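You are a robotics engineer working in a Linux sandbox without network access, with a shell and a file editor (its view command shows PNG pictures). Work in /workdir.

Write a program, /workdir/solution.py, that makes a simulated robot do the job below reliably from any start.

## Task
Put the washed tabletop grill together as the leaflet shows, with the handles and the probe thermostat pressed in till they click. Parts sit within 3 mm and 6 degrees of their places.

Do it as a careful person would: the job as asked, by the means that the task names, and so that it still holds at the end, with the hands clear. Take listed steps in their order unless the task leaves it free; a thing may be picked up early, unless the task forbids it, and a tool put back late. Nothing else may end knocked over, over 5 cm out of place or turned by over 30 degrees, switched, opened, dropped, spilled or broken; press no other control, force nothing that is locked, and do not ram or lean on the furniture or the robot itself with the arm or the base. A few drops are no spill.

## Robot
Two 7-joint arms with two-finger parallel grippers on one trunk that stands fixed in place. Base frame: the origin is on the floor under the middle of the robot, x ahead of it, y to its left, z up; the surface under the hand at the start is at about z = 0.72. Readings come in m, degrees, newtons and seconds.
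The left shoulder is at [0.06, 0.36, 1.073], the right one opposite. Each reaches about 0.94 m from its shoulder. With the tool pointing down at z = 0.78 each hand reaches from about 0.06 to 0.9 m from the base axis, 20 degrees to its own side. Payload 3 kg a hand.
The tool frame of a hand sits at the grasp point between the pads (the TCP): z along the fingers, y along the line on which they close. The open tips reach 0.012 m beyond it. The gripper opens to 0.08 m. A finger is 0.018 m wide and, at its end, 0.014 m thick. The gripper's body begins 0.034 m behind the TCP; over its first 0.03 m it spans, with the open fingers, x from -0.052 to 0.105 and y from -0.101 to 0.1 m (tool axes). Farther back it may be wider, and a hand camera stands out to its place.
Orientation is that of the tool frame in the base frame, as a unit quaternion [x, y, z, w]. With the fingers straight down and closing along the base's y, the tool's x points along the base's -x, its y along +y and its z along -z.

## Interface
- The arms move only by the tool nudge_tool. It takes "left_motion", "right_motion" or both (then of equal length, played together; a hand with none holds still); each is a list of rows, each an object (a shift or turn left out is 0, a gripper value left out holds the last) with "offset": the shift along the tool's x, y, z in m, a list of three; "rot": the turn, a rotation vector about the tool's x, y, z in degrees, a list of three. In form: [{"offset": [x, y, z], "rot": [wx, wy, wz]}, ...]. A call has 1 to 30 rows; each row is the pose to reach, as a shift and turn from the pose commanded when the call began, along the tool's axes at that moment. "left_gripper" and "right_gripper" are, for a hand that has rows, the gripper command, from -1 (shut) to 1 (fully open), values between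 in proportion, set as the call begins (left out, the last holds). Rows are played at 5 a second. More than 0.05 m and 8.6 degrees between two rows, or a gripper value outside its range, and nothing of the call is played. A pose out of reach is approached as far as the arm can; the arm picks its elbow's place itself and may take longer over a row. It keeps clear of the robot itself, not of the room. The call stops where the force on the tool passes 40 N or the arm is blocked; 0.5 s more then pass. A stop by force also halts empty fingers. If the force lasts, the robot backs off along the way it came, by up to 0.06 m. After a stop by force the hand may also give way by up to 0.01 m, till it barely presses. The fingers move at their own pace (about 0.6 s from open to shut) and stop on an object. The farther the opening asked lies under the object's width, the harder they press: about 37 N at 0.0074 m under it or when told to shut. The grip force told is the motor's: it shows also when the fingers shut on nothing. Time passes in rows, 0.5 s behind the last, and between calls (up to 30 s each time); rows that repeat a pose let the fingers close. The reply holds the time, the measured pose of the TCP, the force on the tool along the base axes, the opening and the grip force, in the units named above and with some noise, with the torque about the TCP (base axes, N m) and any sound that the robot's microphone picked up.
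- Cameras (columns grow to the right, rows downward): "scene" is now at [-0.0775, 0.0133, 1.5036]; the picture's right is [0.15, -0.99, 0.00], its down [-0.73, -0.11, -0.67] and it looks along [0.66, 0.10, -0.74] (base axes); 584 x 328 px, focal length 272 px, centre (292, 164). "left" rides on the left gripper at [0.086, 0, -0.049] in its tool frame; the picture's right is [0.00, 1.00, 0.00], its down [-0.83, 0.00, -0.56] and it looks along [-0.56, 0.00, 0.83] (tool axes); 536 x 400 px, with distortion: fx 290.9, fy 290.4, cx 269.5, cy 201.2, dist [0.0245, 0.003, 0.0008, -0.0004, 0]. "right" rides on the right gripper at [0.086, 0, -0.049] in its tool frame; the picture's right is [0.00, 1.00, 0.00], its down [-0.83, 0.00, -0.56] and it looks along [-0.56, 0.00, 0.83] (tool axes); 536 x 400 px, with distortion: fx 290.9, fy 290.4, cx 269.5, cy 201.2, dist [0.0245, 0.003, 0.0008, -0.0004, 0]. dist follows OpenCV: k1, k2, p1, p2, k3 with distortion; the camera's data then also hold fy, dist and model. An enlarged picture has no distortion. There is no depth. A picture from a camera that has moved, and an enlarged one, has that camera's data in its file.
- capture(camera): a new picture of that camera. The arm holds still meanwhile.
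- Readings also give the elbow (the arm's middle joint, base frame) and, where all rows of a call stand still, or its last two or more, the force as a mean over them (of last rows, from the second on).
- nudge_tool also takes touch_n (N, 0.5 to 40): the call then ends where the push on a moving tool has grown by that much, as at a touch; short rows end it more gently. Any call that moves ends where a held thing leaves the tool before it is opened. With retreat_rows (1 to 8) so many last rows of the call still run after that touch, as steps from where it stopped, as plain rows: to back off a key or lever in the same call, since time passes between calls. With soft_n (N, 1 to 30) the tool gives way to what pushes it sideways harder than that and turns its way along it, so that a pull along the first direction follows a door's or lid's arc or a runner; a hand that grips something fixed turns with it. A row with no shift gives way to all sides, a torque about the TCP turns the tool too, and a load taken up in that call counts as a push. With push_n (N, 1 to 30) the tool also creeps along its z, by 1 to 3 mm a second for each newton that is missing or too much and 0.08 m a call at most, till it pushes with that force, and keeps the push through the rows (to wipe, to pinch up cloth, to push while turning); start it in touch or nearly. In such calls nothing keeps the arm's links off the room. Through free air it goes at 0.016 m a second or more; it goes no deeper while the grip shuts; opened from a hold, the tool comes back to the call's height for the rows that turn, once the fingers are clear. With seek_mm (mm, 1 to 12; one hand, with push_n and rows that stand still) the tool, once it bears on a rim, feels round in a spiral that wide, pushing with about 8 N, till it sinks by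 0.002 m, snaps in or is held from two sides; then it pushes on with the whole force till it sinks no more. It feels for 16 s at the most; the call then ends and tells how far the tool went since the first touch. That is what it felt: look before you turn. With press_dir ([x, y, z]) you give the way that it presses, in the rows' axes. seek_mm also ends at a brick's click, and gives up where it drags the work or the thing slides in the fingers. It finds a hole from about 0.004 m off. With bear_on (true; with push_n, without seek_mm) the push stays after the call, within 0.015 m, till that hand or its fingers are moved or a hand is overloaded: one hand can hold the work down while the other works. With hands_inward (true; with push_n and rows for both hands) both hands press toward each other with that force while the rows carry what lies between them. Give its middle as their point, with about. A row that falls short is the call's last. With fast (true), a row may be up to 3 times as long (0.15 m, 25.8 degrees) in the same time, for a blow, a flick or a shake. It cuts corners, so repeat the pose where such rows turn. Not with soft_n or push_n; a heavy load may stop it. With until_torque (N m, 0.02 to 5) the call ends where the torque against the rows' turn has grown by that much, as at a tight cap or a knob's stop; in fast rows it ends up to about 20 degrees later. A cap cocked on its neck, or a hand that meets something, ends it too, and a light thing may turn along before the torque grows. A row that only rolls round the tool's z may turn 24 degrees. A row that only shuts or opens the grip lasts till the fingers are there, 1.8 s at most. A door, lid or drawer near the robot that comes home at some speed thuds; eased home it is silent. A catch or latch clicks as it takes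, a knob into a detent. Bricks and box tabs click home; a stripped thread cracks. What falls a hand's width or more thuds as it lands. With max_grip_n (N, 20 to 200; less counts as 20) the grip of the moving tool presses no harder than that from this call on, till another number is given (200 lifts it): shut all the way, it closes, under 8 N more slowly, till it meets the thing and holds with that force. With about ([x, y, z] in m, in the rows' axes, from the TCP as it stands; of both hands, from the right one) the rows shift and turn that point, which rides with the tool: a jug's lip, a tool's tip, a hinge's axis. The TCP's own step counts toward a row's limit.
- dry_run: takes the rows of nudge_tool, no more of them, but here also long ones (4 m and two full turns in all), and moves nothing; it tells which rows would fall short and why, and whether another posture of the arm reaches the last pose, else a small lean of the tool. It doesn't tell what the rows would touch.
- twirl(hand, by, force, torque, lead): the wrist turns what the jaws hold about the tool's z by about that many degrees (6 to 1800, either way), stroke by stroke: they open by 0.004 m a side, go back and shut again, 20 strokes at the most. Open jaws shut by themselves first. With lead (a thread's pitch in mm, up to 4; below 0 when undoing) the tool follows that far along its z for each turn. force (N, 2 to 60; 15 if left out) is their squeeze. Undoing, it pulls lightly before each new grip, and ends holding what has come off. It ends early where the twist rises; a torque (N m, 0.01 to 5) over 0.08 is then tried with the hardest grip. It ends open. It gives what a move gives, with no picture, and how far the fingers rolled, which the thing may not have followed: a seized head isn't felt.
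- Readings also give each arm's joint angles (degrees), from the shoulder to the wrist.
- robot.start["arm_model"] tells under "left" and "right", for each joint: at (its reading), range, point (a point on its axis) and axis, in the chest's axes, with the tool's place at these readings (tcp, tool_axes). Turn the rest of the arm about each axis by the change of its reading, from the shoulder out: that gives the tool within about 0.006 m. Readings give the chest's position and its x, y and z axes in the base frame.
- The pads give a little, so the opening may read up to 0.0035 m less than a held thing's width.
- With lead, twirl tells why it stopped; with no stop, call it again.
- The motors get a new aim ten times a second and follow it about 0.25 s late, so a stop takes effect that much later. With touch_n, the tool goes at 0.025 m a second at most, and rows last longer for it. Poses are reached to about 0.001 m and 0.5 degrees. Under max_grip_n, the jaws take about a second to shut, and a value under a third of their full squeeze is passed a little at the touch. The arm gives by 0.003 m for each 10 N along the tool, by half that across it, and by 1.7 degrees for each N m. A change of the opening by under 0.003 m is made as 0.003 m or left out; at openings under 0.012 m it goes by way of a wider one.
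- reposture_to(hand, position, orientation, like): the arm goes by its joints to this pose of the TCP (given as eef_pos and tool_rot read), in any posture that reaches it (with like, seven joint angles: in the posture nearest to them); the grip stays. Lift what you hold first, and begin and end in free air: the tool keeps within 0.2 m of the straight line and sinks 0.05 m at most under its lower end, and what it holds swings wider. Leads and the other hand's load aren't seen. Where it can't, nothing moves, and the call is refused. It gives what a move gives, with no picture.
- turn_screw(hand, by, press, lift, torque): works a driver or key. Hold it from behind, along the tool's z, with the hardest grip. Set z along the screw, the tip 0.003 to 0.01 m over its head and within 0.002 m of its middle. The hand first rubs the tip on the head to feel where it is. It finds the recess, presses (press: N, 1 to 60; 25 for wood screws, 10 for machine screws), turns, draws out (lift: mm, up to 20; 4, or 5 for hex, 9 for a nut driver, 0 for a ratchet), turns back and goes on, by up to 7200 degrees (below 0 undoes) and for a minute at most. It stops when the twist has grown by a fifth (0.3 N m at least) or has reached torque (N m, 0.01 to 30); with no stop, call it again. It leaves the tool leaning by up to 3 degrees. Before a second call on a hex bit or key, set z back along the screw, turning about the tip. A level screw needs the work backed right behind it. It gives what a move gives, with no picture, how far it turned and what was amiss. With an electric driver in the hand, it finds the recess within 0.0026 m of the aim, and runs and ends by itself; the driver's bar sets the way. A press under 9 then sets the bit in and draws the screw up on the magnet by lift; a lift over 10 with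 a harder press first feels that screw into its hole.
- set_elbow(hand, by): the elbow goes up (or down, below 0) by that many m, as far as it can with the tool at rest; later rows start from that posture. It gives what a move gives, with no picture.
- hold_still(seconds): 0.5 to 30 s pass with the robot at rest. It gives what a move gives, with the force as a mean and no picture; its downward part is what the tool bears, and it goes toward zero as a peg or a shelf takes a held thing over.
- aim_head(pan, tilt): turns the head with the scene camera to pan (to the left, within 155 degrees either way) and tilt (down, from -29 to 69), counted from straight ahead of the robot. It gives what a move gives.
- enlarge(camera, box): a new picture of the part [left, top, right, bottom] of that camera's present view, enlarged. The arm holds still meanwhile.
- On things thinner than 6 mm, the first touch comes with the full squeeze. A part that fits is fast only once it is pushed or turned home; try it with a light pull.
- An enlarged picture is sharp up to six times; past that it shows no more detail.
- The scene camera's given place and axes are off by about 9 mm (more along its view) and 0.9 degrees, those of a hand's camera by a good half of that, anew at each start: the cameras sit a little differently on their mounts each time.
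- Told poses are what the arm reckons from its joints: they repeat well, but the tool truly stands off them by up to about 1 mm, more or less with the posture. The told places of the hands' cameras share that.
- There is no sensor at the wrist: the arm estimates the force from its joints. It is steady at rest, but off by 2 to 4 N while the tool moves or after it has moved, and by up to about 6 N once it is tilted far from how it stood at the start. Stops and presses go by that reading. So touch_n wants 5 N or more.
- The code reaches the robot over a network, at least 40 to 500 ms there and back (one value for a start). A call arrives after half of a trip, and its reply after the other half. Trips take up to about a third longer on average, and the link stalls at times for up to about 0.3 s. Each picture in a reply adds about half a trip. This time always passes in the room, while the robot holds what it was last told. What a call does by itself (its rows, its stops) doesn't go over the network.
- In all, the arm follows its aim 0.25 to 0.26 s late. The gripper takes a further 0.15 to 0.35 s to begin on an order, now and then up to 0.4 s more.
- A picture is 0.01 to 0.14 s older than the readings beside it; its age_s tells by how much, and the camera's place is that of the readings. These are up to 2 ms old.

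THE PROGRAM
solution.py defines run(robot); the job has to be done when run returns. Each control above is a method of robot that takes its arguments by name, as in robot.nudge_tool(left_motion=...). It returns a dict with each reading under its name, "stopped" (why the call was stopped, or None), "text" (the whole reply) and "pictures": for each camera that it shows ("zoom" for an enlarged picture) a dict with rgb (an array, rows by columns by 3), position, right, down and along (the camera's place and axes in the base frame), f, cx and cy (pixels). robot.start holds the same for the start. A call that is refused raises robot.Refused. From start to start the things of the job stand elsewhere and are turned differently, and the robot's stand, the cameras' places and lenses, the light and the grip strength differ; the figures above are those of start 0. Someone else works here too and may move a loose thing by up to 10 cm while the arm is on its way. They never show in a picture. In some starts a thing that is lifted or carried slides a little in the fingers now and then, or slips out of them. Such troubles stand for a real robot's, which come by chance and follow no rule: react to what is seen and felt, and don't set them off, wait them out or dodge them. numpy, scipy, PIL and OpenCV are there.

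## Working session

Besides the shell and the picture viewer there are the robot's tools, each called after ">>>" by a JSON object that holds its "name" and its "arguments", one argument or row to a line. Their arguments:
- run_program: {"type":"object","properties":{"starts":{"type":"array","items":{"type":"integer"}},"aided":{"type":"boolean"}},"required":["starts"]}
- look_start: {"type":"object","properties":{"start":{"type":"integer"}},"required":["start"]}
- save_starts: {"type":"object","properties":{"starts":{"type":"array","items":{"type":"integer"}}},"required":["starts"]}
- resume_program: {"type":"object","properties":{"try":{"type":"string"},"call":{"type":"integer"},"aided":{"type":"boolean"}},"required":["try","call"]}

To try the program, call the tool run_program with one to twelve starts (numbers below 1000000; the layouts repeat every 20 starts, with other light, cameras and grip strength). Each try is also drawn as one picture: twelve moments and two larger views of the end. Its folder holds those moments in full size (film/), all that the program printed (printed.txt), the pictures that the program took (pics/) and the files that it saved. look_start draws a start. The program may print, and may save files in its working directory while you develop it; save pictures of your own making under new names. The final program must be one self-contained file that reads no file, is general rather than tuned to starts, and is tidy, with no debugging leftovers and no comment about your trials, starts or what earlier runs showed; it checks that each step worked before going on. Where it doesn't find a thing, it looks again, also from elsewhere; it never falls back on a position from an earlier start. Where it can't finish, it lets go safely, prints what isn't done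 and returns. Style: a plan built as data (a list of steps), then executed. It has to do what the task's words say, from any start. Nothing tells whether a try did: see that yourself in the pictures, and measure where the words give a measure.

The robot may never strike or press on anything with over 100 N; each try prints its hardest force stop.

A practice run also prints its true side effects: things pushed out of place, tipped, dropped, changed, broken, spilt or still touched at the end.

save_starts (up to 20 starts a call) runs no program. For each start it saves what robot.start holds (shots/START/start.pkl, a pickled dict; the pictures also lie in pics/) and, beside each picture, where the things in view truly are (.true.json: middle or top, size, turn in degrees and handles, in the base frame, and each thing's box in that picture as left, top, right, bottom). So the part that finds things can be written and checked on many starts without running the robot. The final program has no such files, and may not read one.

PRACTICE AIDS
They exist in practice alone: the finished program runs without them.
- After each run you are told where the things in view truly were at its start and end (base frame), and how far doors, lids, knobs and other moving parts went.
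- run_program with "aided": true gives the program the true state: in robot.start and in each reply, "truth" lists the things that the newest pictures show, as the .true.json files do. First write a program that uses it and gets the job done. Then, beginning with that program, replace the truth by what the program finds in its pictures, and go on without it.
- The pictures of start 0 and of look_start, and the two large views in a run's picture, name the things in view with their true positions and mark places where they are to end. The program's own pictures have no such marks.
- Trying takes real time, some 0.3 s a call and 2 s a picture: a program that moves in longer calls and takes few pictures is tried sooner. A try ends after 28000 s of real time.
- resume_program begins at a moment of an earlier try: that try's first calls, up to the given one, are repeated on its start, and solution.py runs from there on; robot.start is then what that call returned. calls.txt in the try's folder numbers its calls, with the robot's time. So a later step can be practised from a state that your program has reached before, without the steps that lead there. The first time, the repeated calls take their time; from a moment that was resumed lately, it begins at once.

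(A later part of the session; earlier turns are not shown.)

View /workdir/runs/034_start187/film.png

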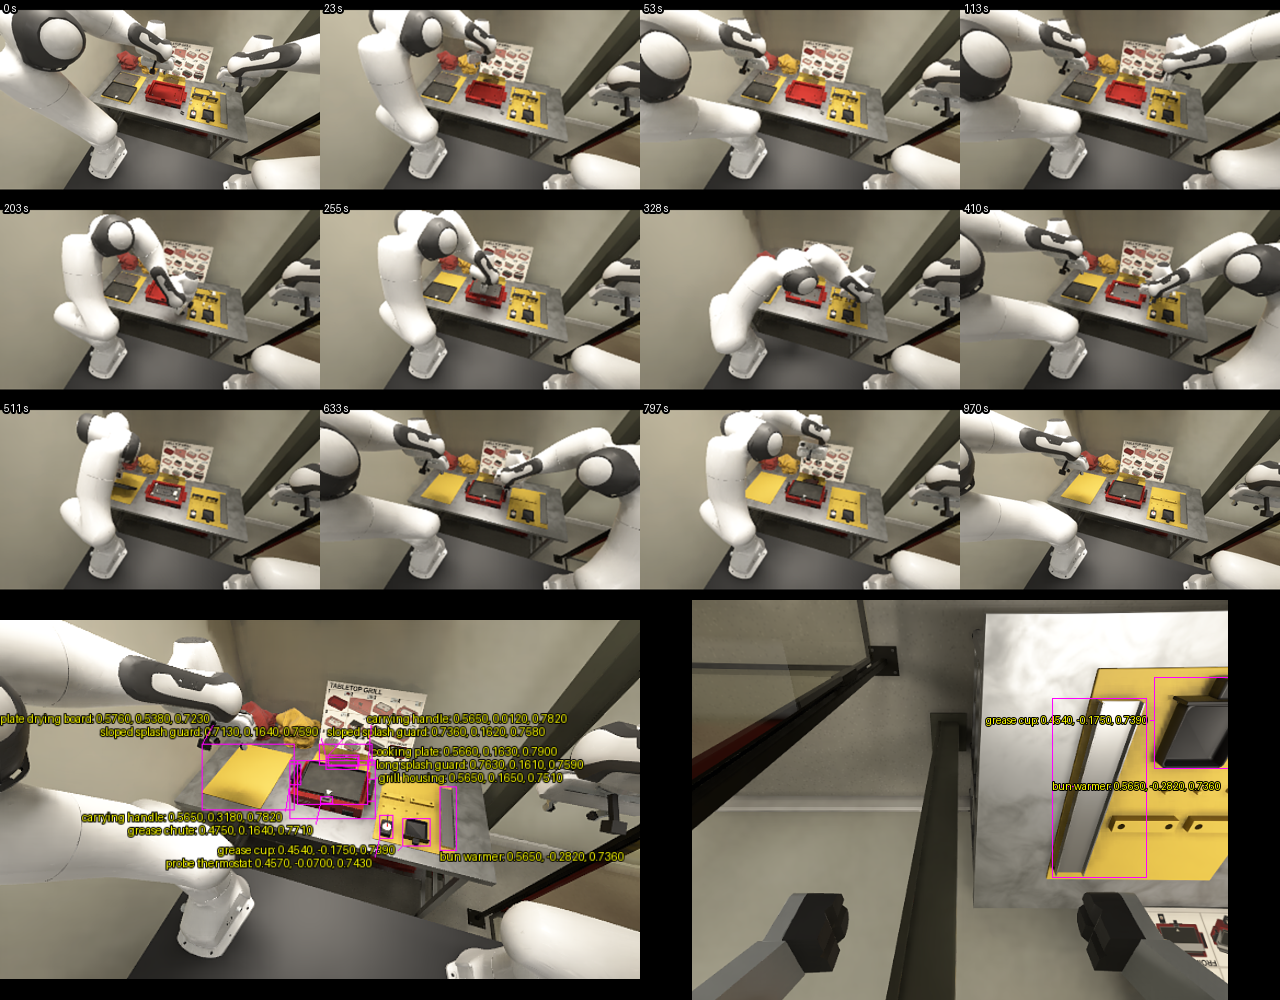

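View /workdir/runs/034_start196/film.png

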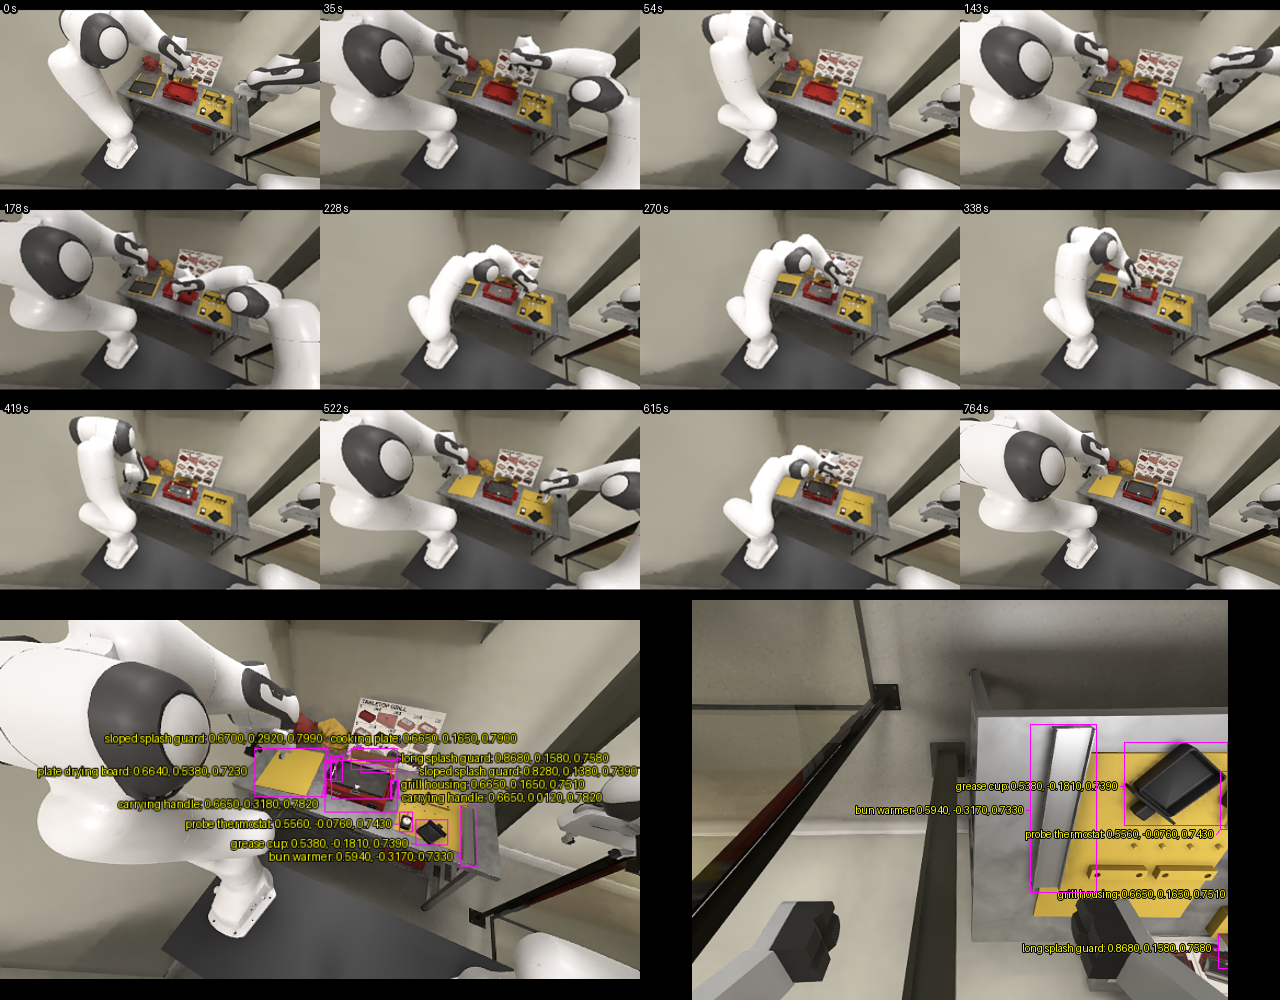

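```bash
cd /workdir && sed -n 280,345p src/i_job.py; cat src/f_kinds.py; cat src/h_planning.py
```

```text
        view = arm.picture(np.vstack([points, around(points.mean(0), 0.06)]))
        doubt = spread(0.8, 0.8, 0.6, 0.1, 0.1, 0.1, inv(bench.housing) @ arm.pose)
        found = fit(HOUSING, inv(mend) @ bench.housing, [view], doubt, bench.bodies()[1:])
        change, total = (apart(pose, found.pose)[0] / MM for pose in (inv(mend) @ bench.housing, bench.housing))
        if found.score > 0.6 and total < 1.7 + found.count / 80 and (change < 1.8 or found.count > 85):
            mend = bench.housing @ inv(found.pose)
            if found.count > 85:
                arm.mends.append((arm.pose, (mend @ arm.pose - arm.pose)[:3, 3], min(found.count / 200, 1)))
        view.told, view.tool = mend @ view.told, mend @ view.tool
        return view, mend


# ------------------------------------------------------------------------------------------------------- handling

class Job(Scout):
    """Carries out the steps of the plan."""

    def __init__(self, robot):
        super().__init__(robot)
        self.origin = None          # the pose from which the held part was taken, and the shift that freed it
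        self.placings = []          # each place at which a part has been let go
        self.shares = itertools.cycle((0.5, 1))

    def take(self, part, move):
        bench, arm, hold, shape = self.bench, move.arm, move.hold, part.kind.shape
        part.pose = part.pose @ move.pick_twin
        tool = part.pose @ hold.pose @ turn(x=move.slack)
        self.travel(arm, tool @ BACK_OFF, hold.opening)
        housing = bench.housing
        self.follow_housing()
        if apart(housing, bench.housing)[0] > 8 * MM:
            raise Trouble("the housing has been moved")
        misses = len(bench.misses_at(part))
        bench.misses.append((part.kind, part.middle, arm, hold))
        view = arm.picture(np.vstack([apply(part.pose, shape.frame), around(tool[:3, 3], 0.04)]))
        found = bench.refit(part, [view])
        if found.score >= (0.55 if misses else 0.72) - part.kind.faint:
            part.pose = found.pose
        elif misses < (1 if found.count < 30 else 3):       # else it has been found there anew, and only shows badly
            raise Lost(part, "is not where it was")
        tool = part.pose @ hold.pose @ turn(x=move.slack)
        arm.settle(tool @ mm(z=-32))
        depth = part.kind.reach_down
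        touched = arm.feel(tool @ mm(z=-8), 7, 4, expected=0) or arm.feel(tool @ mm(z=depth), 5, expected=depth + 2)
        if (inv(tool) @ arm.pose)[2, 3] < -3.5 * MM:
            raise Lost(part, "is not free to be grasped")
        if touched:
            arm.move(arm.pose @ mm(z=-1), speed=0.1)
        if part.kind.sway and move.slack:
            most = np.radians(part.kind.sway)
            angle = np.clip((tool @ inv(hold.pose))[2, 1], -most, most) - part.pose[2, 1]
            arm.go(shift(*-part.pose[:3, 1] * angle * (hold.pose[2, 3] - 15 * MM)) @ arm.pose, speed=0.05)
        arm.set_gap(0)
        if not max(hold.width - 3.6, 0.7) < arm.opening < hold.width + 3 + abs(move.slack) / 4:
            raise Lost(part, "did not come between the fingers as it should")
        if abs(move.slack) > 12 > lean(part.pose):
            arm.go(arm.pose @ turn(x=-move.slack / 2), speed=0.1)       # twisted that far, it would jam in its slot
        bench.misses.pop()
        bench.leave(part)
        arm.load, arm.hold, arm.grip, part.seated = part, hold, inv(hold.pose), False
        self.origin = arm.pose @ arm.grip, self.way_out(part.place) if part.place else mm(z=30)
        arm.swing(arm.pose, 0, 1)
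        if arm.feel(self.origin[1] @ arm.pose, 14, stride=4):
            bench.misses.append((part.kind, part.middle, arm, hold))
            arm.load = None
            raise Lost(part, "is stuck")
# ---------------------------------------------------------------------------------------------------------- kinds

@dataclass(eq=False)
class Hold:
    """The tool's pose in a part's frame, the part's width there, and how wide the hand opens round it."""
    pose: np.ndarray
    width: float
    opening: int
    cost: float
    hang: float = 0.0       # the angle by which a part that is too heavy to be held level is tipped up

    def tip(self, share=1.0):
        """The part's motion, in its own frame, while it is tipped up about the rim that lies opposite the hold."""
        side = np.sign(self.pose[0, 3])
        hinge = mm(-77 * side, 0, 10)
        return hinge @ turn(y=-side * self.hang * share) @ inv(hinge)


def holds(point, yaws, width, opening, tilts=(0,), roll=0, cost=0.0, hang=0.0):
    """Holds at a point. At yaw 0 the fingers close along the part's y; a tilt above 0 raises the camera."""
    return [Hold(mm(*point) @ turn(z=yaw) @ DOWN @ turn(x=roll) @ turn(y=tilt), width, opening,
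                 cost + abs(tilt - tilts[0]) / 12, hang) for yaw, tilt in itertools.product(yaws, tilts)]


@dataclass(eq=False)
class Kind:
    name: str
    shape: Shape
    holds: list
    tone: tuple                                                 # least and most brightness, and most colour
    grid: float                                                 # the step at which pictures are searched, mm
    count: int = 1
    twins: list = field(default_factory=lambda: turns(0))       # turns after which it is the same
    rests: list = field(default_factory=lambda: [np.eye(4)])    # how it may lie on a level top
    falls: list = field(default_factory=lambda: ASKEW)          # how it may be tipped after a fall
    slack: tuple = (0,)                                         # angles by which the closing fingers may right it
    sway: float = 0.0                                           # how far it is free to lean in its slot
    reach_down: float = 0.0                                     # how far past the hold the tips feel for it, mm
    speed: float = 1.0
    faint: float = 0.0                                          # how much less than others its edges may score


DARK, GREY, WHITE, MIRROR = (0.15, 0.7, 0.55), (0.35, 1.7, 0.52), (0.72, 3.0, 0.5), (0.15, 1.1, 1.0)
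TILTS, WIDE_TILTS = (0, 15, -15), (0, 15, -15, 30, -30)
HALF_TURN = turns(0, 180)
IN_RACK, LEANING = turns(4, -4, 9, -9, axis=X), turns(15, -15, 26, -26, 42, -42, axis=X)
ASKEW = turns(0, 16, -16, axis=X) + turns(14, -14, axis=Y)
PROPPED = [yaw @ turn(x=32) @ inv(yaw) for yaw in turns(*range(0, 360, 45))]
SLACK, GUARD_SLACK = (0, 6, -6, 11, -11), tuple(range(-30, 31, 2))

CHUTE = Kind(
    "grease chute", chute_shape(),
    holds((0, 0, 30), [90], 18, 28, WIDE_TILTS) + holds((0, 0, 30), [0], 40, 48, WIDE_TILTS, cost=1)
    + holds((-6, 0, 30.5), [0], 40, 48, [-48], cost=5) + holds((6.5, 0, 29.5), [0], 40, 48, [56], cost=6)
    + holds((8, 0, 23), [0], 40, 48, [81], cost=3) + holds((-8, 0, 23), [0], 40, 48, [-81], cost=3),
    GREY, 1.0, twins=HALF_TURN, rests=[np.eye(4), mm(z=5) @ turn(y=81)],
    falls=turns(0, 25, 55, 81, 105, axis=Y) + turns(20, axis=X))
REFLECTOR = Kind(
    "heat reflector", reflector_shape(), holds((0, 0, 17), [90, -90], 3, 20, TILTS), GREY, 2.0, slack=SLACK, speed=0.7)
INSULATOR = Kind(
    "insulator", insulator_shape(),
    holds((0, 0, 28), [0], 18, 26, TILTS) + holds((0, 0, 29.5), [0], 18, 26, (30, -30), cost=3)
    + holds((-7.5, 0, 22.5), [0], 18, 30, [-47], cost=3) + holds((0, -10, 13), [0], 26, 36, roll=-90, cost=2)
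    + holds((-6, 0, 13), [0], 18, 28, [-90], cost=2) + holds((-8, 0, 18), [0], 18, 28, (-90, -75), cost=3)
    + holds((-8, 0, 8), [0], 18, 28, (-90, -105), cost=3),
    WHITE, 1.0, count=4, rests=[np.eye(4), mm(z=9) @ turn(y=90)], falls=turns(0, 25, 50, 72, 90, axis=Y),
    twins=[yaw @ end for yaw in turns(*range(0, 360, 15)) for end in (np.eye(4), mm(z=26) @ turn(x=180))])
ELEMENT = Kind(
    "heating element", element_shape(),
    holds((0, 0, 20), [90, -90], 44, 54, TILTS)
    + [hold for x in (34, -34) for y, roll in ((55, 0), (55, 15), (55, -15), (72, 0))
       for hold in holds((x, y, 16), [90, -90], 6.6, 18, TILTS, roll, cost=y / 6)],
    DARK, 1.5, slack=SLACK, speed=0.7)
PLATE = Kind(
    "cooking plate", plate_shape(),
    [hold for point in ((-79, -23, 26), (-79, 23, 26), (79, 0, 26)) for hang, cost in ((45, 0), (38, 3))
     for hold in holds(point, [-90, 90], 4, 13, cost=cost, hang=hang)],
    DARK, 2.5, slack=(0, 5, -5), reach_down=7, speed=0.5)
HANDLE = Kind(
    "carrying handle", handle_shape(),
    holds((0, 0, 42), [0], 16, 26, TILTS) + holds((0, -6, 40), [0], 12, 24, TILTS, roll=-90, cost=2)
    + holds((0, 6, 40), [0], 12, 24, TILTS, roll=90, cost=2)
    + [hold for x in (34, -34) for y, z, tilt in ((7.5, 21, 65), (6.5, 22, 90), (8, 20, 115), (8.5, 18, 135))
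       for yaw in (1, -1) for hold in holds((x, y, z), [90 * yaw], 13.4, 26, [tilt * yaw], cost=5)],
    DARK, 1.5, count=2, twins=HALF_TURN, rests=[np.eye(4), mm(z=7) @ turn(x=90)],
    falls=turns(0, 25, 50, 75, 100, 125, 150, 180, axis=X))
SIDE_GUARD = Kind(
    "sloped splash guard", side_guard_shape(),
    holds((25, 0, 61), [0, 180], 2, 10, WIDE_TILTS) + holds((-10, 0, 60), [0, 180], 2, 10, WIDE_TILTS, cost=1)
    + holds((7, 0, 72), [0, 180], 2, 10, TILTS, cost=5)
    + [hold for point in ((38, 0, 65), (7, 0, 73)) for hold in holds(point, [0, 180], 2, 17, TILTS, cost=7)],
    MIRROR, 1.5, count=2, rests=IN_RACK, falls=LEANING, slack=GUARD_SLACK, sway=9, speed=0.8)
BACK_GUARD = Kind(
    "long splash guard", back_guard_shape(),
    holds((0, 0, 69), [0], 2, 10, WIDE_TILTS) + holds((0, 0, 73), [0], 2, 17, TILTS, cost=5),
    MIRROR, 2.0, twins=HALF_TURN, rests=IN_RACK, falls=LEANING, slack=GUARD_SLACK, sway=9, speed=0.8)
WARMER = Kind(
    "bun warmer", warmer_shape(),
    holds((0, 0, 18), [90], 46, 54, WIDE_TILTS) + holds((0, 45, 18), [90, -90], 46, 54, WIDE_TILTS, cost=3)
    + holds((0, 85, 18), [90, -90], 46, 54, WIDE_TILTS, cost=9),
    GREY, 2.0, twins=HALF_TURN, slack=SLACK, speed=0.8, faint=0.13)
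THERMOSTAT = Kind(
    "probe thermostat", thermostat_shape(),
    holds((-36, 0, 18), [180], 40, 52, (20, 10, 0, 30)) + holds((-40, 0, 18), [0], 40, 52, (0, -15), cost=3)
    + holds((-30, 0, 30), [90, -90], 60, 72, cost=6)
    + [hold for side in (1, -1) for yaw in (1, -1)
       for hold in holds((-30, 9 * side, 28), [90 * yaw], 60, 72, [25 * side * yaw], cost=6)
       + holds((-30, 19 * side, 14), [90 * yaw], 60, 72, [90 * side * yaw], cost=6)],
    GREY, 1.5, falls=ASKEW + turns(90, -90, axis=X), slack=SLACK)
CUP = Kind(
    "grease cup", cup_shape(),
    holds((-46, 0, 20), [180], 21.5, 34, (25, 12, 35)) + holds((-43.5, 0, 22), [180], 21.5, 34, cost=3)
    + holds((-46, 0, 22), [0], 21.5, 34, (-22, 0), cost=4),
    DARK, 2.0, faint=0.08)


# ------------------------------------------------------------------------------------------------------- planning

@dataclass
class Move:
    """One pick and place. The twins are the turns of the part under which the hold is meant at either end."""
    arm: Arm
    hold: Hold
    pick_twin: np.ndarray
    slack: float
    place: Place
    place_twin: np.ndarray

    @property
    def target(self):
        """The pose, in the housing's frame, at which the part arrives."""
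        return self.place.pose @ self.place_twin @ self.hold.tip()


BACK_OFF = mm(z=-55)
SPOTS = [(-153, -110, 0), (-153, 0, 0), (-153, 110, 0), (-40, 340, 6), (-60, -330, 4), (90, -330, 4), (0, -480, 4)]


def ways_to_hold(bench, arms, part, pose, clear, slacks):
    """For each arm and hold that can be at a part with this pose: the cost, the twin and the slack that do best."""
    below = [(TOP, shift(*pose[:2, 3], apply(pose, part.kind.shape.frame)[:, 2].min())), *bench.stands]
    found = {}
    for arm, hold in itertools.product(arms, part.kind.holds):
        choices = []
        for twin, slack in itertools.product(part.kind.twins, slacks):
            tool = pose @ twin @ hold.pose @ turn(x=slack)
            if tool[2, 2] < -0.4 and abs(tool[2, 1]) < 0.45:
                choices.append((arm.strain(tool) + (slack / 4) ** 2 / 2, tool, twin, slack))
        for cost, tool, twin, slack in sorted(choices, key=lambda choice: choice[0]):
            if cost >= found.get((arm, hold), [np.inf])[0]:
                break
            fingers = finger_shape(hold.opening)
            tipped = pose @ twin @ hold.tip() @ inv(pose @ twin) @ tool
            hands = [(shape, at) for shape in (fingers, PALM) for at in (tool, tool @ mm(z=-15), tool @ mm(z=-30))]
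            hands += [(PALM, tipped)] * bool(hold.hang)
            if clear[2] == 0:
                hands += [(PALM, mm(*np.multiply(clear, share)) @ tool) for share in (0.25, 0.5, 0.75, 1)]
                hands += [(fingers, mm(*clear) @ tool), (part.kind.shape, mm(*clear) @ pose)]
            room = min(bench.room(hands, part, 5 * MM), room_between([(fingers, tool)], below) + 2 * MM) / MM
            if room > 0.3:
                cost += (5 - room) * 0.6 + arm.strain(tool @ BACK_OFF) / 2
                cost += arm.strain(mm(*clear) @ tipped) * (2 if hold.hang else 0.5)
                if cost < found.get((arm, hold), [np.inf])[0]:
                    found[arm, hold] = cost, twin, slack
    return found


def stops_for(bench, part):
    """Free places where a part may be set down for another hold or for the other arm."""
    def is_free(stop):
        lifts = [stop.clear] if stop.drop or stop.wall else [stop.clear, (0, 0, 7)]
        return bench.room([(shape, mm(*lift) @ bench.housing @ stop.pose) for lift in lifts], part) > 4 * MM

    kind, shape = part.kind, part.kind.shape
    stops, poses = [], []
    if kind is HANDLE:
        stops = [Place(mm(0, y, 38), drop=6, guided=3.5) for y in (153, -153)]
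    if kind is SIDE_GUARD:
        stops = [slot(mm(5, 129 * side, 44), -side) for side in (1, -1)]
    if kind is INSULATOR:
        poses += [bench.housing @ mm(-89, y, 62) for y in (70, -70)]
        poses += [bench.table @ mm(*spot) @ kind.rests[1] for spot in ((-165, -160, 0), (-165, 160, 0), (60, 350, 6))]
    elif not kind.sway:
        rest = shift(*-apply(kind.rests[-1], shape.middle)[:2]) @ kind.rests[-1]
        poses += [bench.table @ mm(*spot) @ yaw @ rest for spot in SPOTS for yaw in turns(0, 90, 180, 270)]
        if part.place is None and (rest[2, 2] > 0.9 or lean(part.pose) > 45):
            here = shift(*part.middle)
            poses += [here @ yaw @ inv(here) @ part.pose for yaw in turns(*range(30, 360, 30))]
    stops += [Place(inv(bench.housing) @ pose, guided=9, exact=kind is INSULATOR) for pose in poses
              if room_between([(shape, pose)], bench.holders + bench.stands) > 12 * MM]
    return list(filter(is_free, stops))


def plan_moves(bench, arms, part, seat, stops):
    """The cheapest moves that bring a part to its seat, if need be by way of up to three stops, and their cost."""
    @functools.cache
    def placing(place):
        return ways_to_hold(bench, arms, part, mm(z=place.drop) @ bench.housing @ place.pose, place.clear, [0])

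    def cheapest(sources, place):
        options = [(np.inf, [])]
        for cost, moves, picking in sources:
            for (arm, hold), (pick_cost, pick_twin, slack) in picking.items():
                if (arm, hold) in placing(place):
                    place_cost, place_twin, _ = placing(place)[arm, hold]
                    options.append((cost + 4 + hold.cost + pick_cost + place_cost,
                                    moves + [Move(arm, hold, pick_twin, slack, place, place_twin)]))
        return min(options, key=lambda option: option[0])

    misses = bench.misses_at(part)
    picking = ways_to_hold(bench, arms, part, part.pose, (0, 0, 40), part.kind.slack)
    sources = [(0, [], {way: (cost + 6 * misses.count(way), *rest) for way, (cost, *rest) in picking.items()})]
    best = cheapest(sources, seat)
    for enough in (20, 45, 90):
        if best[0] > enough:
            sources = [(*cheapest(sources, stop), placing(stop)) for stop in stops]
            best = min(best, cheapest(sources, seat), key=lambda option: option[0])
    return best


def plan_room(bench, arms, part, seat, other):
    """The move that takes another part out of the way between a part and its seat, or None if none helps."""
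    def helps(pose):
        trial = copy.copy(bench)
        trial.parts = [each for each in bench.parts if each is not other] + [Part(other.kind, pose)]
        return plan_moves(trial, arms, part, seat, stops_for(trial, part))[0] < np.inf

    if not helps(shift(z=1.0) @ other.pose):
        return None
    plans = sorted((plan_moves(bench, arms, other, stop, []) for stop in stops_for(bench, other)), key=lambda p: p[0])
    moves = [moves[0] for _, moves in plans if moves]
    return next((move for move in moves if helps(bench.housing @ move.place.pose)), None)
```

```bash
cd /workdir && cat mk; cat exp/trace.py | head -150; ls runs/034_start187/pics | sed -n 150,230p | tr '\n' ' '; echo; tail -70 runs/034_start196/calls.txt | cut -c1-100 | tr '\n' ';'; ls runs/034_start196/pics | tail -70 | tr '\n' ' '
```

```text
#!/bin/bash
# ./mk [extra.py...]  -> traced build;  R=runs/dir:step ./mk -> resume build
cd /workdir; cat src/[a-y]_*.py exp/trace.py "$@" > solution.py
if [ -n "$R" ]; then python3 - <<'P' >> solution.py
import os,pickle,base64,re,sys
d,step=os.environ['R'].split(':'); st=pickle.load(open('%s/state%02d.pkl'%(d,int(step)),'rb')); st['step']=int(step)
st['call']=int(re.search(r'^STEP %s .* call (\d+)'%step,open(d+'/log.txt').read(),re.M).group(1)); print('call',st['call'],file=sys.stderr)
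print('RESUME=%r'%base64.b64encode(pickle.dumps(st)).decode())
P
fi

# ---- development tracing
import pickle, time, sys, traceback, base64
from PIL import Image, ImageDraw
np.set_printoptions(precision=2,suppress=True,linewidth=200)
def log(*a): print(*a,file=open("log.txt","a"))
def rel(A,B): s=as_step(inv(A)@B); return np.r_[s[:3]*1000,np.degrees(s[3:])].round(1)
class Proxy:
    def __init__(s,r): s._r=r; s.n=0; s.start=r.start; s.Refused=r.Refused; s.t=0
    def __getattr__(s,name):
        def call(**k):
            s.n+=1; out=getattr(s._r,name)(**k); s.t=out.get('time',s.t)
            extra=[l for l in out['text'].split('\n') if any(w in l.lower() for w in('sound','heard','click','thud'))]
            if extra: log('   #%d SOUND'%s.n,extra)
            return out
        return call
G={}
SEATS=[p[1:] for p in PLAN if p[0] is Job.put_in]
def who(d=2):
    f=sys._getframe(d); names=[]
    while f and len(names)<3: names.append(f.f_code.co_name); f=f.f_back
    return '<'.join(names)
_play=Arm.play
def play(s,poses,gap=None,**o):
    st=_play(s,poses,gap,**o); opt={k:v for k,v in o.items()}
    log('   #%d t%.0f %s %s n%d'%(G['r'].n,G['r'].t,s.name[0],who(),len(poses)),'g%s'%gap if gap is not None else '',opt or '','err',rel(poses[-1],s.pose),'F',s.force,'gap',s.opening.__round__(1),'q',s.angles.round().astype(int) if len(poses)>8 else '',(st or '')[:100].replace('the force on the tool changed by as much as was asked','TOUCH').split('; the comm')[0], s.reply['text'][:400].split('\n')[0] if 'seek_mm' in o else '')
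    return st
Arm.play=play
def overlay(view,items,others=()):
    im=cv2.resize(view.rgb,None,fx=1.5,fy=1.5,interpolation=cv2.INTER_CUBIC)
    for shape,pose in items:
        e=Edges(view,shape,pose,3,others)
        if not e.count: continue
        o,c=e.nearest(1.2)
        for p,oo,cc in zip(e.pixels,o,c):
            q=(p+.5)*1.5-.5; cv2.circle(im,(int(q[0]*16),int(q[1]*16)),14,(0,255,0) if cc>.3 and abs(oo)<1.3 else (255,0,255),-1,cv2.LINE_AA,4)
    return im
def pack(v): return dict(rgb=v.rgb,f=v.focal,cx=v.centre[0]+.5,cy=v.centre[1]+.5,position=v.pose[:3,3],right=v.pose[:3,0],down=v.pose[:3,1],along=v.pose[:3,2],tool=getattr(v,'tool',None),blockers=[(b.planes,b.frame,p) for b,p in v.blockers])
KINDS=[v for v in list(globals().values()) if isinstance(v,Kind)]
def sname(shape): return 'housing' if shape is HOUSING else next((k.name for k in KINDS if k.shape is shape),'?')
_fit=fit
def fit(shape,pose,views,doubt,others=()):
    f=_fit(shape,pose,views,doubt,others); w=sys._getframe(1).f_code.co_name
    d=1
    if w=='slide' or sys._getframe(2).f_code.co_name=='slide': return f
    while w in('best_fit','refit'): d+=1; w=sys._getframe(d).f_code.co_name
    if w not in('candidates','<listcomp>','<genexpr>','sight_housing','sight_pads','fallen','polish','retrace'):
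        G['k']=G.get('k',0)+1; tag='f%03d_%s_%s'%(G['k'],w,sname(shape).split()[-1])
        each=[_fit(shape,f.pose,[v],spread(*[.001]*6),others) for v in views] if len(views)>1 else []
        log('  FIT',tag,'%.2f/%d'%(f.score,f.count),' '.join('%.2f/%d'%(e.score,e.count) for e in each),'moved',rel(pose,f.pose),'in housing',rel(G['job'].bench.housing,f.pose) if G['job'].bench else '')
        pickle.dump(dict(shape=sname(shape),pose=pose,found=f.pose,views=[pack(v) for v in views],doubt=doubt,others=[(sname(s),p) for s,p in others]),open(tag+'.pkl','wb'))
        if shape is not HOUSING or f.score<.6:
            ims=[overlay(v,[(shape,f.pose)],others) for v in views]; h=max(i.shape[0] for i in ims)
            Image.fromarray(np.hstack([np.pad(i,((0,h-i.shape[0]),(0,0),(0,0))) for i in ims])).save(tag+'.jpg',quality=85)
    return f
_slide=slide
def slide(shape,found,views,others):
    o=_slide(shape,found,views,others)
    if o is not found: log('  FIT SLID',rel(found.pose,o.pose),'%.2f/%.0f -> %.2f/%.0f'%(found.score,found.marked,o.score,o.marked))
    return o
_rec=Scout.recognise
def recognise(s,kind,views,*a,**k):
    t=time.time(); b=s.bench; n=len(b.parts)
    for v in views:
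        if not hasattr(v,'saved'): G['v']=v.saved=G.get('v',0)+1; pickle.dump(pack(v),open('v%02d.pkl'%G['v'],'wb'))
    if not b.missing(kind): return
    out=_rec(s,kind,views,*a,**k)
    log('  RECOGNISE',kind.name,'v',[v.saved for v in views],[rel(b.housing,p.pose) for p in b.parts[n:]],'missing',b.missing(kind),'scores',G.pop('cand',''),'%.0fs'%(time.time()-t))
    return out
Scout.recognise=recognise
_retrace=Scout.retrace
def retrace(s,part):
    t=time.time(); b=s.bench; n=len(b.parts); G['rt']=G.get('rt',0)+1; st=state(s); vs=[]; insp=s.inspect
    def inspect(*a,**k): o=insp(*a,**k); vs.extend(o); return o
    s.inspect=inspect
    try: _retrace(s,part)
    finally: del s.inspect
    pickle.dump(dict(state=st,kind=part.kind.name,last=part.pose,views=[pack(v) for v in vs],haunts=[(k.name,p) for k,p,_ in b.haunts]),open('rt%02d.pkl'%G['rt'],'wb'))
    if vs: Image.fromarray(np.hstack([cv2.resize(overlay(v,[p.body for p in b.parts[n:]],b.bodies()[:n+1]),(536,400)) for v in vs])).save('rt%02d.jpg'%G['rt'],quality=85)
    log('  RETRACE',G['rt'],part.kind.name,'last',rel(b.housing,part.pose),'->',[(rel(b.housing,p.pose),p.place is not None) for p in b.parts[n:]],'%.0fs'%(time.time()-t))
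Scout.retrace=retrace
_cand=Bench.candidates
def candidates(s,*a):
    out=_cand(s,*a); best=[]
    for f in out:
        if all(np.linalg.norm(apply(f.pose,a[0].shape.middle)-apply(g.pose,a[0].shape.middle))>.008 for g in best): best.append(f)
    G['cand']=[round(float(f.score),2) for f in best[:a[0].count+2]]; return out
Bench.candidates=candidates
def state(job):
    b=job.bench; seats=[p[1] for p in SEATS]
    return dict(housing=b.housing,table=b.table,parts=[(p.kind.name,p.pose,p.seated,seats.index(p.place) if p.place in seats else None) for p in b.parts],holders=[(sname(s),p) for s,p in b.holders],
        cams=[(c.place,c.mount,c.focal_scale) for c in(job.arms[1].camera,job.arms[0].camera,job.head)],start=G['start'],k=G.get('k',0))
def kind_of(n): return next(k for k in KINDS if k.name==n)
def restore(robot,st):
    robot.start=st['start']; G['start']=st['start']; G['k']=st['k']
    for c in st['start']['pictures'].values(): c['rgb']=np.zeros(c['shape'],'u1')
    job=Job(robot); job.bench=Bench(st['table']); job.bench.housing=st['housing']
    job.bench.parts=[Part(kind_of(n),p,None if i is None else SEATS[i][1],s) for n,p,s,i in st['parts']]; job.bench.holders=[(kind_of(n).shape,p) for n,p in st['holders']]
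    for c,(pl,m,f) in zip((job.arms[1].camera,job.arms[0].camera,job.head),st['cams']): c.place,c.mount[:],c.focal_scale=pl,m,f
    r=robot.hold_still(seconds=.5)
    for a in job.arms: a.reply=r
    for c in st['start']['pictures'].values(): del c['rgb']
    return job
_take=Job.take
def take(s,part,move):
    log(' TAKE',part.kind.name,move.arm.name,'hold',part.kind.holds.index(move.hold),'slack',move.slack,'at',rel(s.bench.housing,part.pose),'to',rel(np.eye(4),move.place.pose))
    return _take(s,part,move)
Job.take=take
_recover=Job.recover
def recover(s,arm):
    log(' TROUBLE',repr(sys.exc_info()[1]),'call',G['r'].n); Image.fromarray(s.overview().rgb).save('trouble%04d.jpg'%G['r'].n); return _recover(s,arm)
Job.recover=recover
_choose=Job.choose
def choose(s,kind,seat):
    try: return _choose(s,kind,seat)
    except Trouble as e: log(' TROUBLE(choose)',repr(e),'call',G['r'].n); G['c']=G.get('c',0)+1; pickle.dump(state(s),open('stateC%d.pkl'%G['c'],'wb')); raise
Job.choose=choose
_is_at=Job.is_at
def is_at(s,part,pose):
    ok=_is_at(s,part,pose); log('  ISAT',ok,rel(part.pose,pose)); return ok
Job.is_at=is_at
_insert=Job.insert
def insert(s,arm,place,goal,seek):
    ok=_insert(s,arm,place,goal,seek); log('  INSERT',ok,'off',((arm.pose[:3,3]-goal[:3,3])/MM).round(1),'clicked',arm.clicked); return ok
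Job.insert=insert
_do=Job.put_in
def do(s,kind,seat):
    i=next(i for i,p in enumerate(SEATS) if p[1] is seat)
    log('STEP',i,kind.name,'call',G['r'].n,'t %.0f'%G['r'].t,'real %.0f'%(time.time()-G['t0'])); pickle.dump(state(s),open('state%02d.pkl'%i,'wb'))
    return _do(s,kind,seat)
Job.put_in=do
_kin=kinds_in
def kinds_in(steps):
    if sys.exc_info()[0]: log('STOPPED',traceback.format_exc())
    return _kin(steps)
_init=Job.__init__
def init(s,robot): _init(s,robot); G['job']=s
Job.__init__=init
_run=run
def run(robot):
    G['t0']=time.time(); robot=G['r']=Proxy(robot)
    try:
        if RESUME:
            st=pickle.loads(base64.b64decode(RESUME)); job=restore(robot,st); robot.n=st['call']+1; main(job,st['step'])
        else:
            G['start']={k:v for k,v in robot.start.items() if k not in('truth','pictures')}
            G['start']['pictures']={c:{**{k:v for k,v in p.items() if k!='rgb'},'shape':p['rgb'].shape} for c,p in robot.start['pictures'].items()}
            _run(robot)
    except Exception as e:
        log(traceback.format_exc()); print('EXC',repr(e)[:150])
215_zoom.png 218_zoom.json 218_zoom.png 219_zoom.json 219_zoom.png 225_zoom.json 225_zoom.png 226_zoom.json 226_zoom.png 228_zoom.json 228_zoom.png 229_zoom.json 229_zoom.png 238_zoom.json 238_zoom.png 239_zoom.json 239_zoom.png 242_zoom.json 242_zoom.png 243_zoom.json 243_zoom.png 249_zoom.json 249_zoom.png 250_zoom.json 250_zoom.png 254_zoom.json 254_zoom.png 255_zoom.json 255_zoom.png 267_zoom.json 267_zoom.png 268_zoom.json 268_zoom.png 272_zoom.json 272_zoom.png 273_zoom.json 273_zoom.png 282_zoom.json 282_zoom.png 283_zoom.json 283_zoom.png 285_zoom.json 285_zoom.png 286_zoom.json 286_zoom.png 297_zoom.json 297_zoom.png 298_zoom.json 298_zoom.png 301_zoom.json 301_zoom.png 302_zoom.json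 302_zoom.png 309_zoom.json 309_zoom.png 310_zoom.json 310_zoom.png 314_zoom.json 314_zoom.png 315_zoom.json 315_zoom.png 324_zoom.json 324_zoom.png 325_zoom.json 325_zoom.png 328_zoom.json 328_zoom.png 329_zoom.json 329_zoom.png 338_zoom.json 338_zoom.png 339_zoom.json 339_zoom.png 343_zoom.json 343_zoom.png 344_zoom.json 344_zoom.png 353_zoom.json 353_zoom.png 355_zoom.json 355_zoom.png 
292 561.0 s nudge_tool;293 563.4 s nudge_tool;294 564.8 s nudge_tool;295 566.6 s nudge_tool;296 569.2 s nudge_tool;297 571.1 s nudge_tool;298 574.5 s nudge_tool;299 575.7 s nudge_tool;300 575.8 s enlarge;301 576.0 s enlarge;302 577.6 s nudge_tool;303 579.3 s nudge_tool;304 580.5 s nudge_tool;305 580.6 s enlarge;306 580.9 s enlarge;307 582.2 s nudge_tool;308 583.6 s nudge_tool;309 583.7 s enlarge;310 583.9 s enlarge;311 585.2 s nudge_tool;312 589.2 s nudge_tool;313 591.2 s nudge_tool;314 593.0 s nudge_tool;315 594.8 s nudge_tool;316 594.9 s enlarge;317 595.1 s enlarge;318 602.4 s nudge_tool;319 602.5 s enlarge;320 602.8 s enlarge;321 604.2 s nudge_tool;322 606.6 s nudge_tool;323 609.0 s nudge_tool;324 610.2 s nudge_tool;325 612.0 s nudge_tool;326 614.6 s nudge_tool;327 616.3 s nudge_tool;328 618.1 s nudge_tool;329 621.6 s nudge_tool;330 621.7 s enlarge;331 625.2 s nudge_tool;332 625.3 s enlarge;333 628.4 s nudge_tool;334 628.5 s enlarge;335 630.6 s nudge_tool;336 630.7 s enlarge;337 634.0 s nudge_tool;338 634.1 s enlarge;339 666.3 s nudge_tool;340 666.4 s enlarge;341 669.7 s nudge_tool;342 669.8 s enlarge;343 675.0 s nudge_tool;344 675.1 s enlarge;345 677.1 s nudge_tool;346 677.3 s enlarge;347 679.6 s nudge_tool;348 679.6 s enlarge;349 711.5 s nudge_tool;350 711.6 s enlarge;351 714.7 s nudge_tool;352 714.8 s enlarge;353 720.2 s nudge_tool;354 720.2 s enlarge;355 724.4 s nudge_tool;356 724.5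 s enlarge;357 726.8 s nudge_tool;358 726.9 s enlarge;359 730.0 s nudge_tool;360 730.1 s enlarge;361 763.5 s nudge_tool;296_zoom.json 296_zoom.png 305_zoom.json 305_zoom.png 306_zoom.json 306_zoom.png 309_zoom.json 309_zoom.png 310_zoom.json 310_zoom.png 318_zoom.json 318_zoom.png 319_zoom.json 319_zoom.png 324_zoom.json 324_zoom.png 325_zoom.json 325_zoom.png 335_zoom.json 335_zoom.png 336_zoom.json 336_zoom.png 340_zoom.json 340_zoom.png 341_zoom.json 341_zoom.png 345_zoom.json 345_zoom.png 346_zoom.json 346_zoom.png 352_zoom.json 352_zoom.png 353_zoom.json 353_zoom.png 355_zoom.json 355_zoom.png 356_zoom.json 356_zoom.png 367_zoom.json 367_zoom.png 369_zoom.json 369_zoom.png 371_zoom.json 371_zoom.png 373_zoom.json 373_zoom.png 375_zoom.json 375_zoom.png 378_zoom.json 378_zoom.png 380_zoom.json 380_zoom.png 382_zoom.json 382_zoom.png 384_zoom.json 384_zoom.png 386_zoom.json 386_zoom.png 389_zoom.json 389_zoom.png 391_zoom.json 391_zoom.png 393_zoom.json 393_zoom.png 395_zoom.json 395_zoom.png 397_zoom.json 397_zoom.png 399_zoom.json 399_zoom.png 
```

```bash
cd /workdir && cat src/g_bench.py
```

```text
# ---------------------------------------------------------------------------------------------------------- bench

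@dataclass(eq=False)
class Place:
    """Where a part may be put, in the housing's frame."""
    pose: np.ndarray
    clear: tuple = (0, 0, 25)       # the shift by which the part is clear of that place, mm
    drop: float = 0.0               # how far above it the fingers let go, mm
    guided: float = 3.0             # how far before it the part is already guided, mm
    clicks: bool = False
    within: float = 4.0             # how far from it the part may be seen, mm; less where the part is not held to it
    play: tuple = (1.5, 1.5, 2, 1.5, 1.5, 1)    # how it may lie otherwise there: along and about its axes, mm, degrees
    tries: tuple = (None,) * 3      # for each try, the shift by which the part is aimed off, mm; None is to feel round
    wall: int = 0                   # the side, along its y, of the wall on which the part is to lean
    exact: bool = True              # whether the part has to be measured in the fingers before it goes there

    @property
    def leaning(self):
        """The motion, in the housing's frame, that leans a guard on that wall; upright, it would tip farther."""
        return self.pose @ mm(0, 1.7 * self.wall, 14.5) @ turn(x=-1.3 * self.wall) @ mm(z=-14) @ inv(self.pose)


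def slot(pose, wall):
    """The place of a guard."""
    tries = [(0, 0), (0, 0), (0, 1), (0, -1), (1.5, 0), (-1.5, 0), (1.5, 1), (-1.5, -1), (1.5, -1), (-1.5, 1), (0, 2),
             (0, -2), (3, 0), (-3, 0)]
    return Place(pose, (0, 0, 26), guided=4, within=2.3, play=(1.2, 0.5, 0.5, 3, 0.4, 0.3), tries=tries, wall=wall)


def socket(pose, depth, **rest):
    """The place of a part that goes in from the front."""
    tries = [(0, 0), (0, 1.2), (0, -1.2), (0, 0, 1.2), (0, 0, -1.2), None, None]
    return Place(pose, (-depth, 0, 0), play=(2, 1.2, 0.6, 0.5, 0.5, 1), tries=tries, **rest)


@dataclass(eq=False)
class Part:
    kind: Kind
    pose: np.ndarray
    place: Place = None             # where it was last put
    seated: bool = False
    sought: int = 0                 # how often it has been looked for in vain

    @property
    def body(self):
        return self.kind.shape, self.pose

    @property
    def middle(self):
        return apply(self.pose, self.kind.shape.middle)


def upright_at(shape, pose):
    """The base's axes at a shape's middle, in the shape's own frame."""
    return inv(pose) @ shift(*apply(pose, shape.middle))


def along_ray(shape, pose, view):
    """Axes at a shape's middle, in the shape's own frame, whose z is the line of sight."""
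    frame = shift(*apply(pose, shape.middle))
    ray = unit(frame[:3, 3] - view.pose[:3, 3])
    across = unit(np.cross(ray, X))
    frame[:3, :3] = np.c_[across, np.cross(ray, across), ray]
    return inv(pose) @ frame


def has_tone(kind, pose, views, others):
    """Whether a place in the views is about as bright, and as grey, as the kind."""
    colours = []
    for view in views:
        points = apply(pose, kind.shape.filling)
        points = points[view.shows(points, others=others)]
        if len(points):
            colours += list(view.colours(points) / view.usual)
    if not colours:
        return False
    colour, (darkest, brightest, most_coloured) = np.median(colours, 0), kind.tone
    return darkest < colour.mean() < brightest and np.ptp(colour) / max(colour.max(), 0.5) < most_coloured


class Bench:
    """What is known of the table: where the housing stands and where the parts are."""

    def __init__(self, housing):
        self.housing = housing
        self.table = housing        # where the housing stood at first
        self.parts = []
        self.lost = []              # parts that are to be looked for near where they were last known
        self.haunts = []            # the kind, pose and place wherever a part has been or was to go
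        self.holders = []           # the room of parts that have stood in holders or on pegs
        self.stands = []            # the holders that are big enough to be in the fingers' way
        self.misses = []            # the kind, spot, arm and hold of each grasp that failed

    def bodies(self, but=None):
        return [(HOUSING, self.housing)] + [part.body for part in self.parts if part is not but]

    def room(self, bodies, but=None, most=0.02):
        return room_between(bodies, self.bodies(but) + [(SURROUNDINGS, self.table), (TOP, self.table)], most)

    def missing(self, kind):
        return kind.count - sum(part.kind is kind for part in self.parts)

    def loose(self, kind):
        return [part for part in self.parts if part.kind is kind and not part.seated]

    def neighbours(self, part, distance):
        """The loose parts that stand within a distance of a part, the nearest first."""
        rooms = {other: room_between([part.body], [other.body], distance)
                 for other in self.parts if other is not part and not other.seated}
        return sorted((other for other in rooms if rooms[other] < distance), key=rooms.get)

    def is_urgent(self, part):
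        """Whether a part lies in the housing, or is a guard that leans on another or that others may lean on."""
        inside = np.all(np.abs(apply(inv(self.housing), part.middle)[:2]) < (0.1, 0.16))
        return inside or bool(part.kind.sway) and (lean(part.pose) > 12 or len(self.neighbours(part, 0.032)) > 1)

    def leave(self, part):
        """Takes note of where a part is taken from."""
        self.haunts.append((part.kind, part.pose, part.place))
        standing = lean(part.pose) < 8 and abs(part.pose[2, 3] - self.table[2, 3]) < 12 * MM
        if standing and part.kind is HANDLE:
            self.stands.append((STAND, part.pose))
        if standing and part.kind in (CHUTE, INSULATOR) and part.place is None:
            self.holders.append(part.body)

    def lose(self, part):
        if part in self.parts:
            self.parts.remove(part)
            self.lost.append(part)
            self.haunts.append((part.kind, part.pose, part.place))

    def add(self, kind, pose):
        """Takes note of a part that has been found, in the stead of the nearest lost one."""
        part = Part(kind, pose, self.place_at(kind, pose))
        self.parts.append(part)
        lost = [other for other in self.lost if other.kind is kind]
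        if lost:
            self.lost.remove(min(lost, key=lambda other: np.linalg.norm(other.middle - part.middle)))

    def place_at(self, kind, pose):
        """The place in which a part with this pose is, or into which it had begun to go, if there is one."""
        for other, haunt, place in self.haunts[::-1]:
            off = apply(pose, kind.shape.middle) - apply(haunt, kind.shape.middle)
            if other is kind and np.linalg.norm(off - Z * np.clip(off[2], 0, 8 * MM)) < 15 * MM:
                return place
        return None

    def has_fallen_into(self, part, seat):
        """Whether a loose part lies as it should in a seat into which it is meant to fall."""
        offs = [apart(part.pose @ twin, self.housing @ seat.pose) for twin in part.kind.twins]
        return part.place is seat and seat.drop > 5 and any(off < 2 * MM and angle < 4 for off, angle in offs)

    def misses_at(self, part):
        """The arms and holds with which grasps have failed where a part is taken to be."""
        return [(arm, hold) for kind, spot, arm, hold in self.misses
                if kind is part.kind and np.linalg.norm(spot - part.middle) < 12 * MM]

    def plausible(self, kind, pose, views):
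        """Whether a part not yet known may be at a pose: in a place, or with the right tone, room and a support."""
        shape, middle = kind.shape, apply(pose, kind.shape.middle)
        if any(np.linalg.norm(middle - part.middle) < 12 * MM for part in self.parts if part.kind is kind):
            return False
        low = apply(pose, shape.frame)[:, 2].min() < self.table[2, 3] + 25 * MM
        return bool(self.place_at(kind, pose)) or (
            has_tone(kind, pose, views, self.bodies()) and self.room([(shape, mm(z=3) @ pose)]) > -4 * MM
            and (low or room_between([(shape, mm(z=-6) @ pose)], self.bodies()) < 2 * MM))

    def levels_at(self, spot):
        """The heights above the table, in millimetres, of the tops on which something may lie round a spot."""
        if np.any(np.abs(apply(inv(self.housing), spot)[:2]) > (0.16, 0.22)):
            return [4]
        return [4, 67] if any(part.kind is PLATE and part.seated for part in self.parts) else [4, 40, 60]

    def refit(self, part, views):
        """Measures a loose part anew: it may have been shifted or, if it is a guard, have leant over in its slot."""
        shape = part.kind.shape
        doubt, wider = spread(1.5, 1.5, 1, 1, 1, 1.5, upright_at(shape, part.pose)), (3, 3, 1, 1, 1, 3)
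        if part.kind.sway:
            doubt, wider = spread(1.5, 0.8, 1, 3, 0.1, 1, mm(z=7)), (2, 1.5, 1, 2.5, 1, 2)
        return best_fit(shape, part.pose, views, doubt, wider, self.bodies(part))

    def candidates(self, kind, views, levels):
        """Fits of a kind's shape to the likeliest places in the views, where it would rest on tops at the levels."""
        shape, fits = kind.shape, []
        for view, rest, level in itertools.product(views, kind.rests, levels):
            rest = shift(*-apply(rest, shape.middle)[:2]) @ rest
            sweep = 360 / sum((rest @ twin @ inv(rest))[2, 2] > 0.99 for twin in kind.twins)
            centre = view.ground(view.centre, self.table[2, 3] + level * MM)[0]
            radius = 0.4 * np.linalg.norm(view.pose[:3, 3] - centre) * view.size[0] / view.focal
            poses = (pose for pose in search(view, shape, rest, centre, radius, kind.grid, sweep, 80)
                     if self.plausible(kind, pose, views))
            for pose in itertools.islice(poses, 3 + 2 * kind.count):
                about = upright_at(shape, pose)
                for start in [pose, pose @ about @ turn(z=180) @ inv(about)][:1 + (sweep > 180)]:
                    doubt = spread(2, 2, 3, 2.5, 2.5, 2, upright_at(shape, start))
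                    fits.append(self.discount(kind, fit(shape, start, views, doubt, self.bodies())))
        return fits

    def fallen(self, part, views, levels, falls):
        """Fits of a lost part near its last pose, where it may have come to lie tipped by one of the falls."""
        kind, shape, fits = part.kind, part.kind.shape, []
        radius, sweep = (0.05, 30) if kind.sway else (0.1, 360)
        for view, fall, level in itertools.product(views[0 if kind.sway else -2:], falls, levels + [20]):
            rest = shift(*-apply(fall, shape.middle)[:2], -apply(fall, shape.frame)[:, 2].min()) @ fall
            centre = np.r_[part.middle[:2], self.table[2, 3] + level * MM]
            poses = search(view, shape, turn(z=heading(part.pose)) @ rest, centre, radius, kind.grid, sweep, 20)
            for pose in itertools.islice((pose for pose in poses if self.plausible(kind, pose, views)), 3):
                doubt = spread(1.5, 1.5, 6, 4, 4, 2, along_ray(shape, pose, view))
                fits.append(fit(shape, pose, views, doubt, self.bodies()))
        return [self.polish(kind, found.pose, views) for found in sorted(fits, reverse=True)[:12]]

    def polish(self, kind, pose, views):
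        """Fits a kind's shape again and again, for as long as that does good."""
        fits = [Fit(pose, -1.0)]
        while len(fits) < 2 or fits[-1].score > fits[-2].score + 0.02:
            pose, free = fits[-1].pose, 1 if len(fits) < 2 or kind.sway else 2.5
            doubt = spread(free, free, free, 3, 3, 2, upright_at(kind.shape, pose))
            fits.append(self.discount(kind, fit(kind.shape, pose, views, doubt, self.bodies())))
        return max(fits)

    def discount(self, kind, found):
        """Lowers the score of a find where grasps have failed, or which rests on one view or on parallel edges only."""
        found.score += kind.faint
        found.score -= 0.04 * len(self.misses_at(Part(kind, found.pose))) + 0.12 * (found.views < 2)
        found.score -= 0.5 * max(0.5 - found.all_round, 0)
        return found
```

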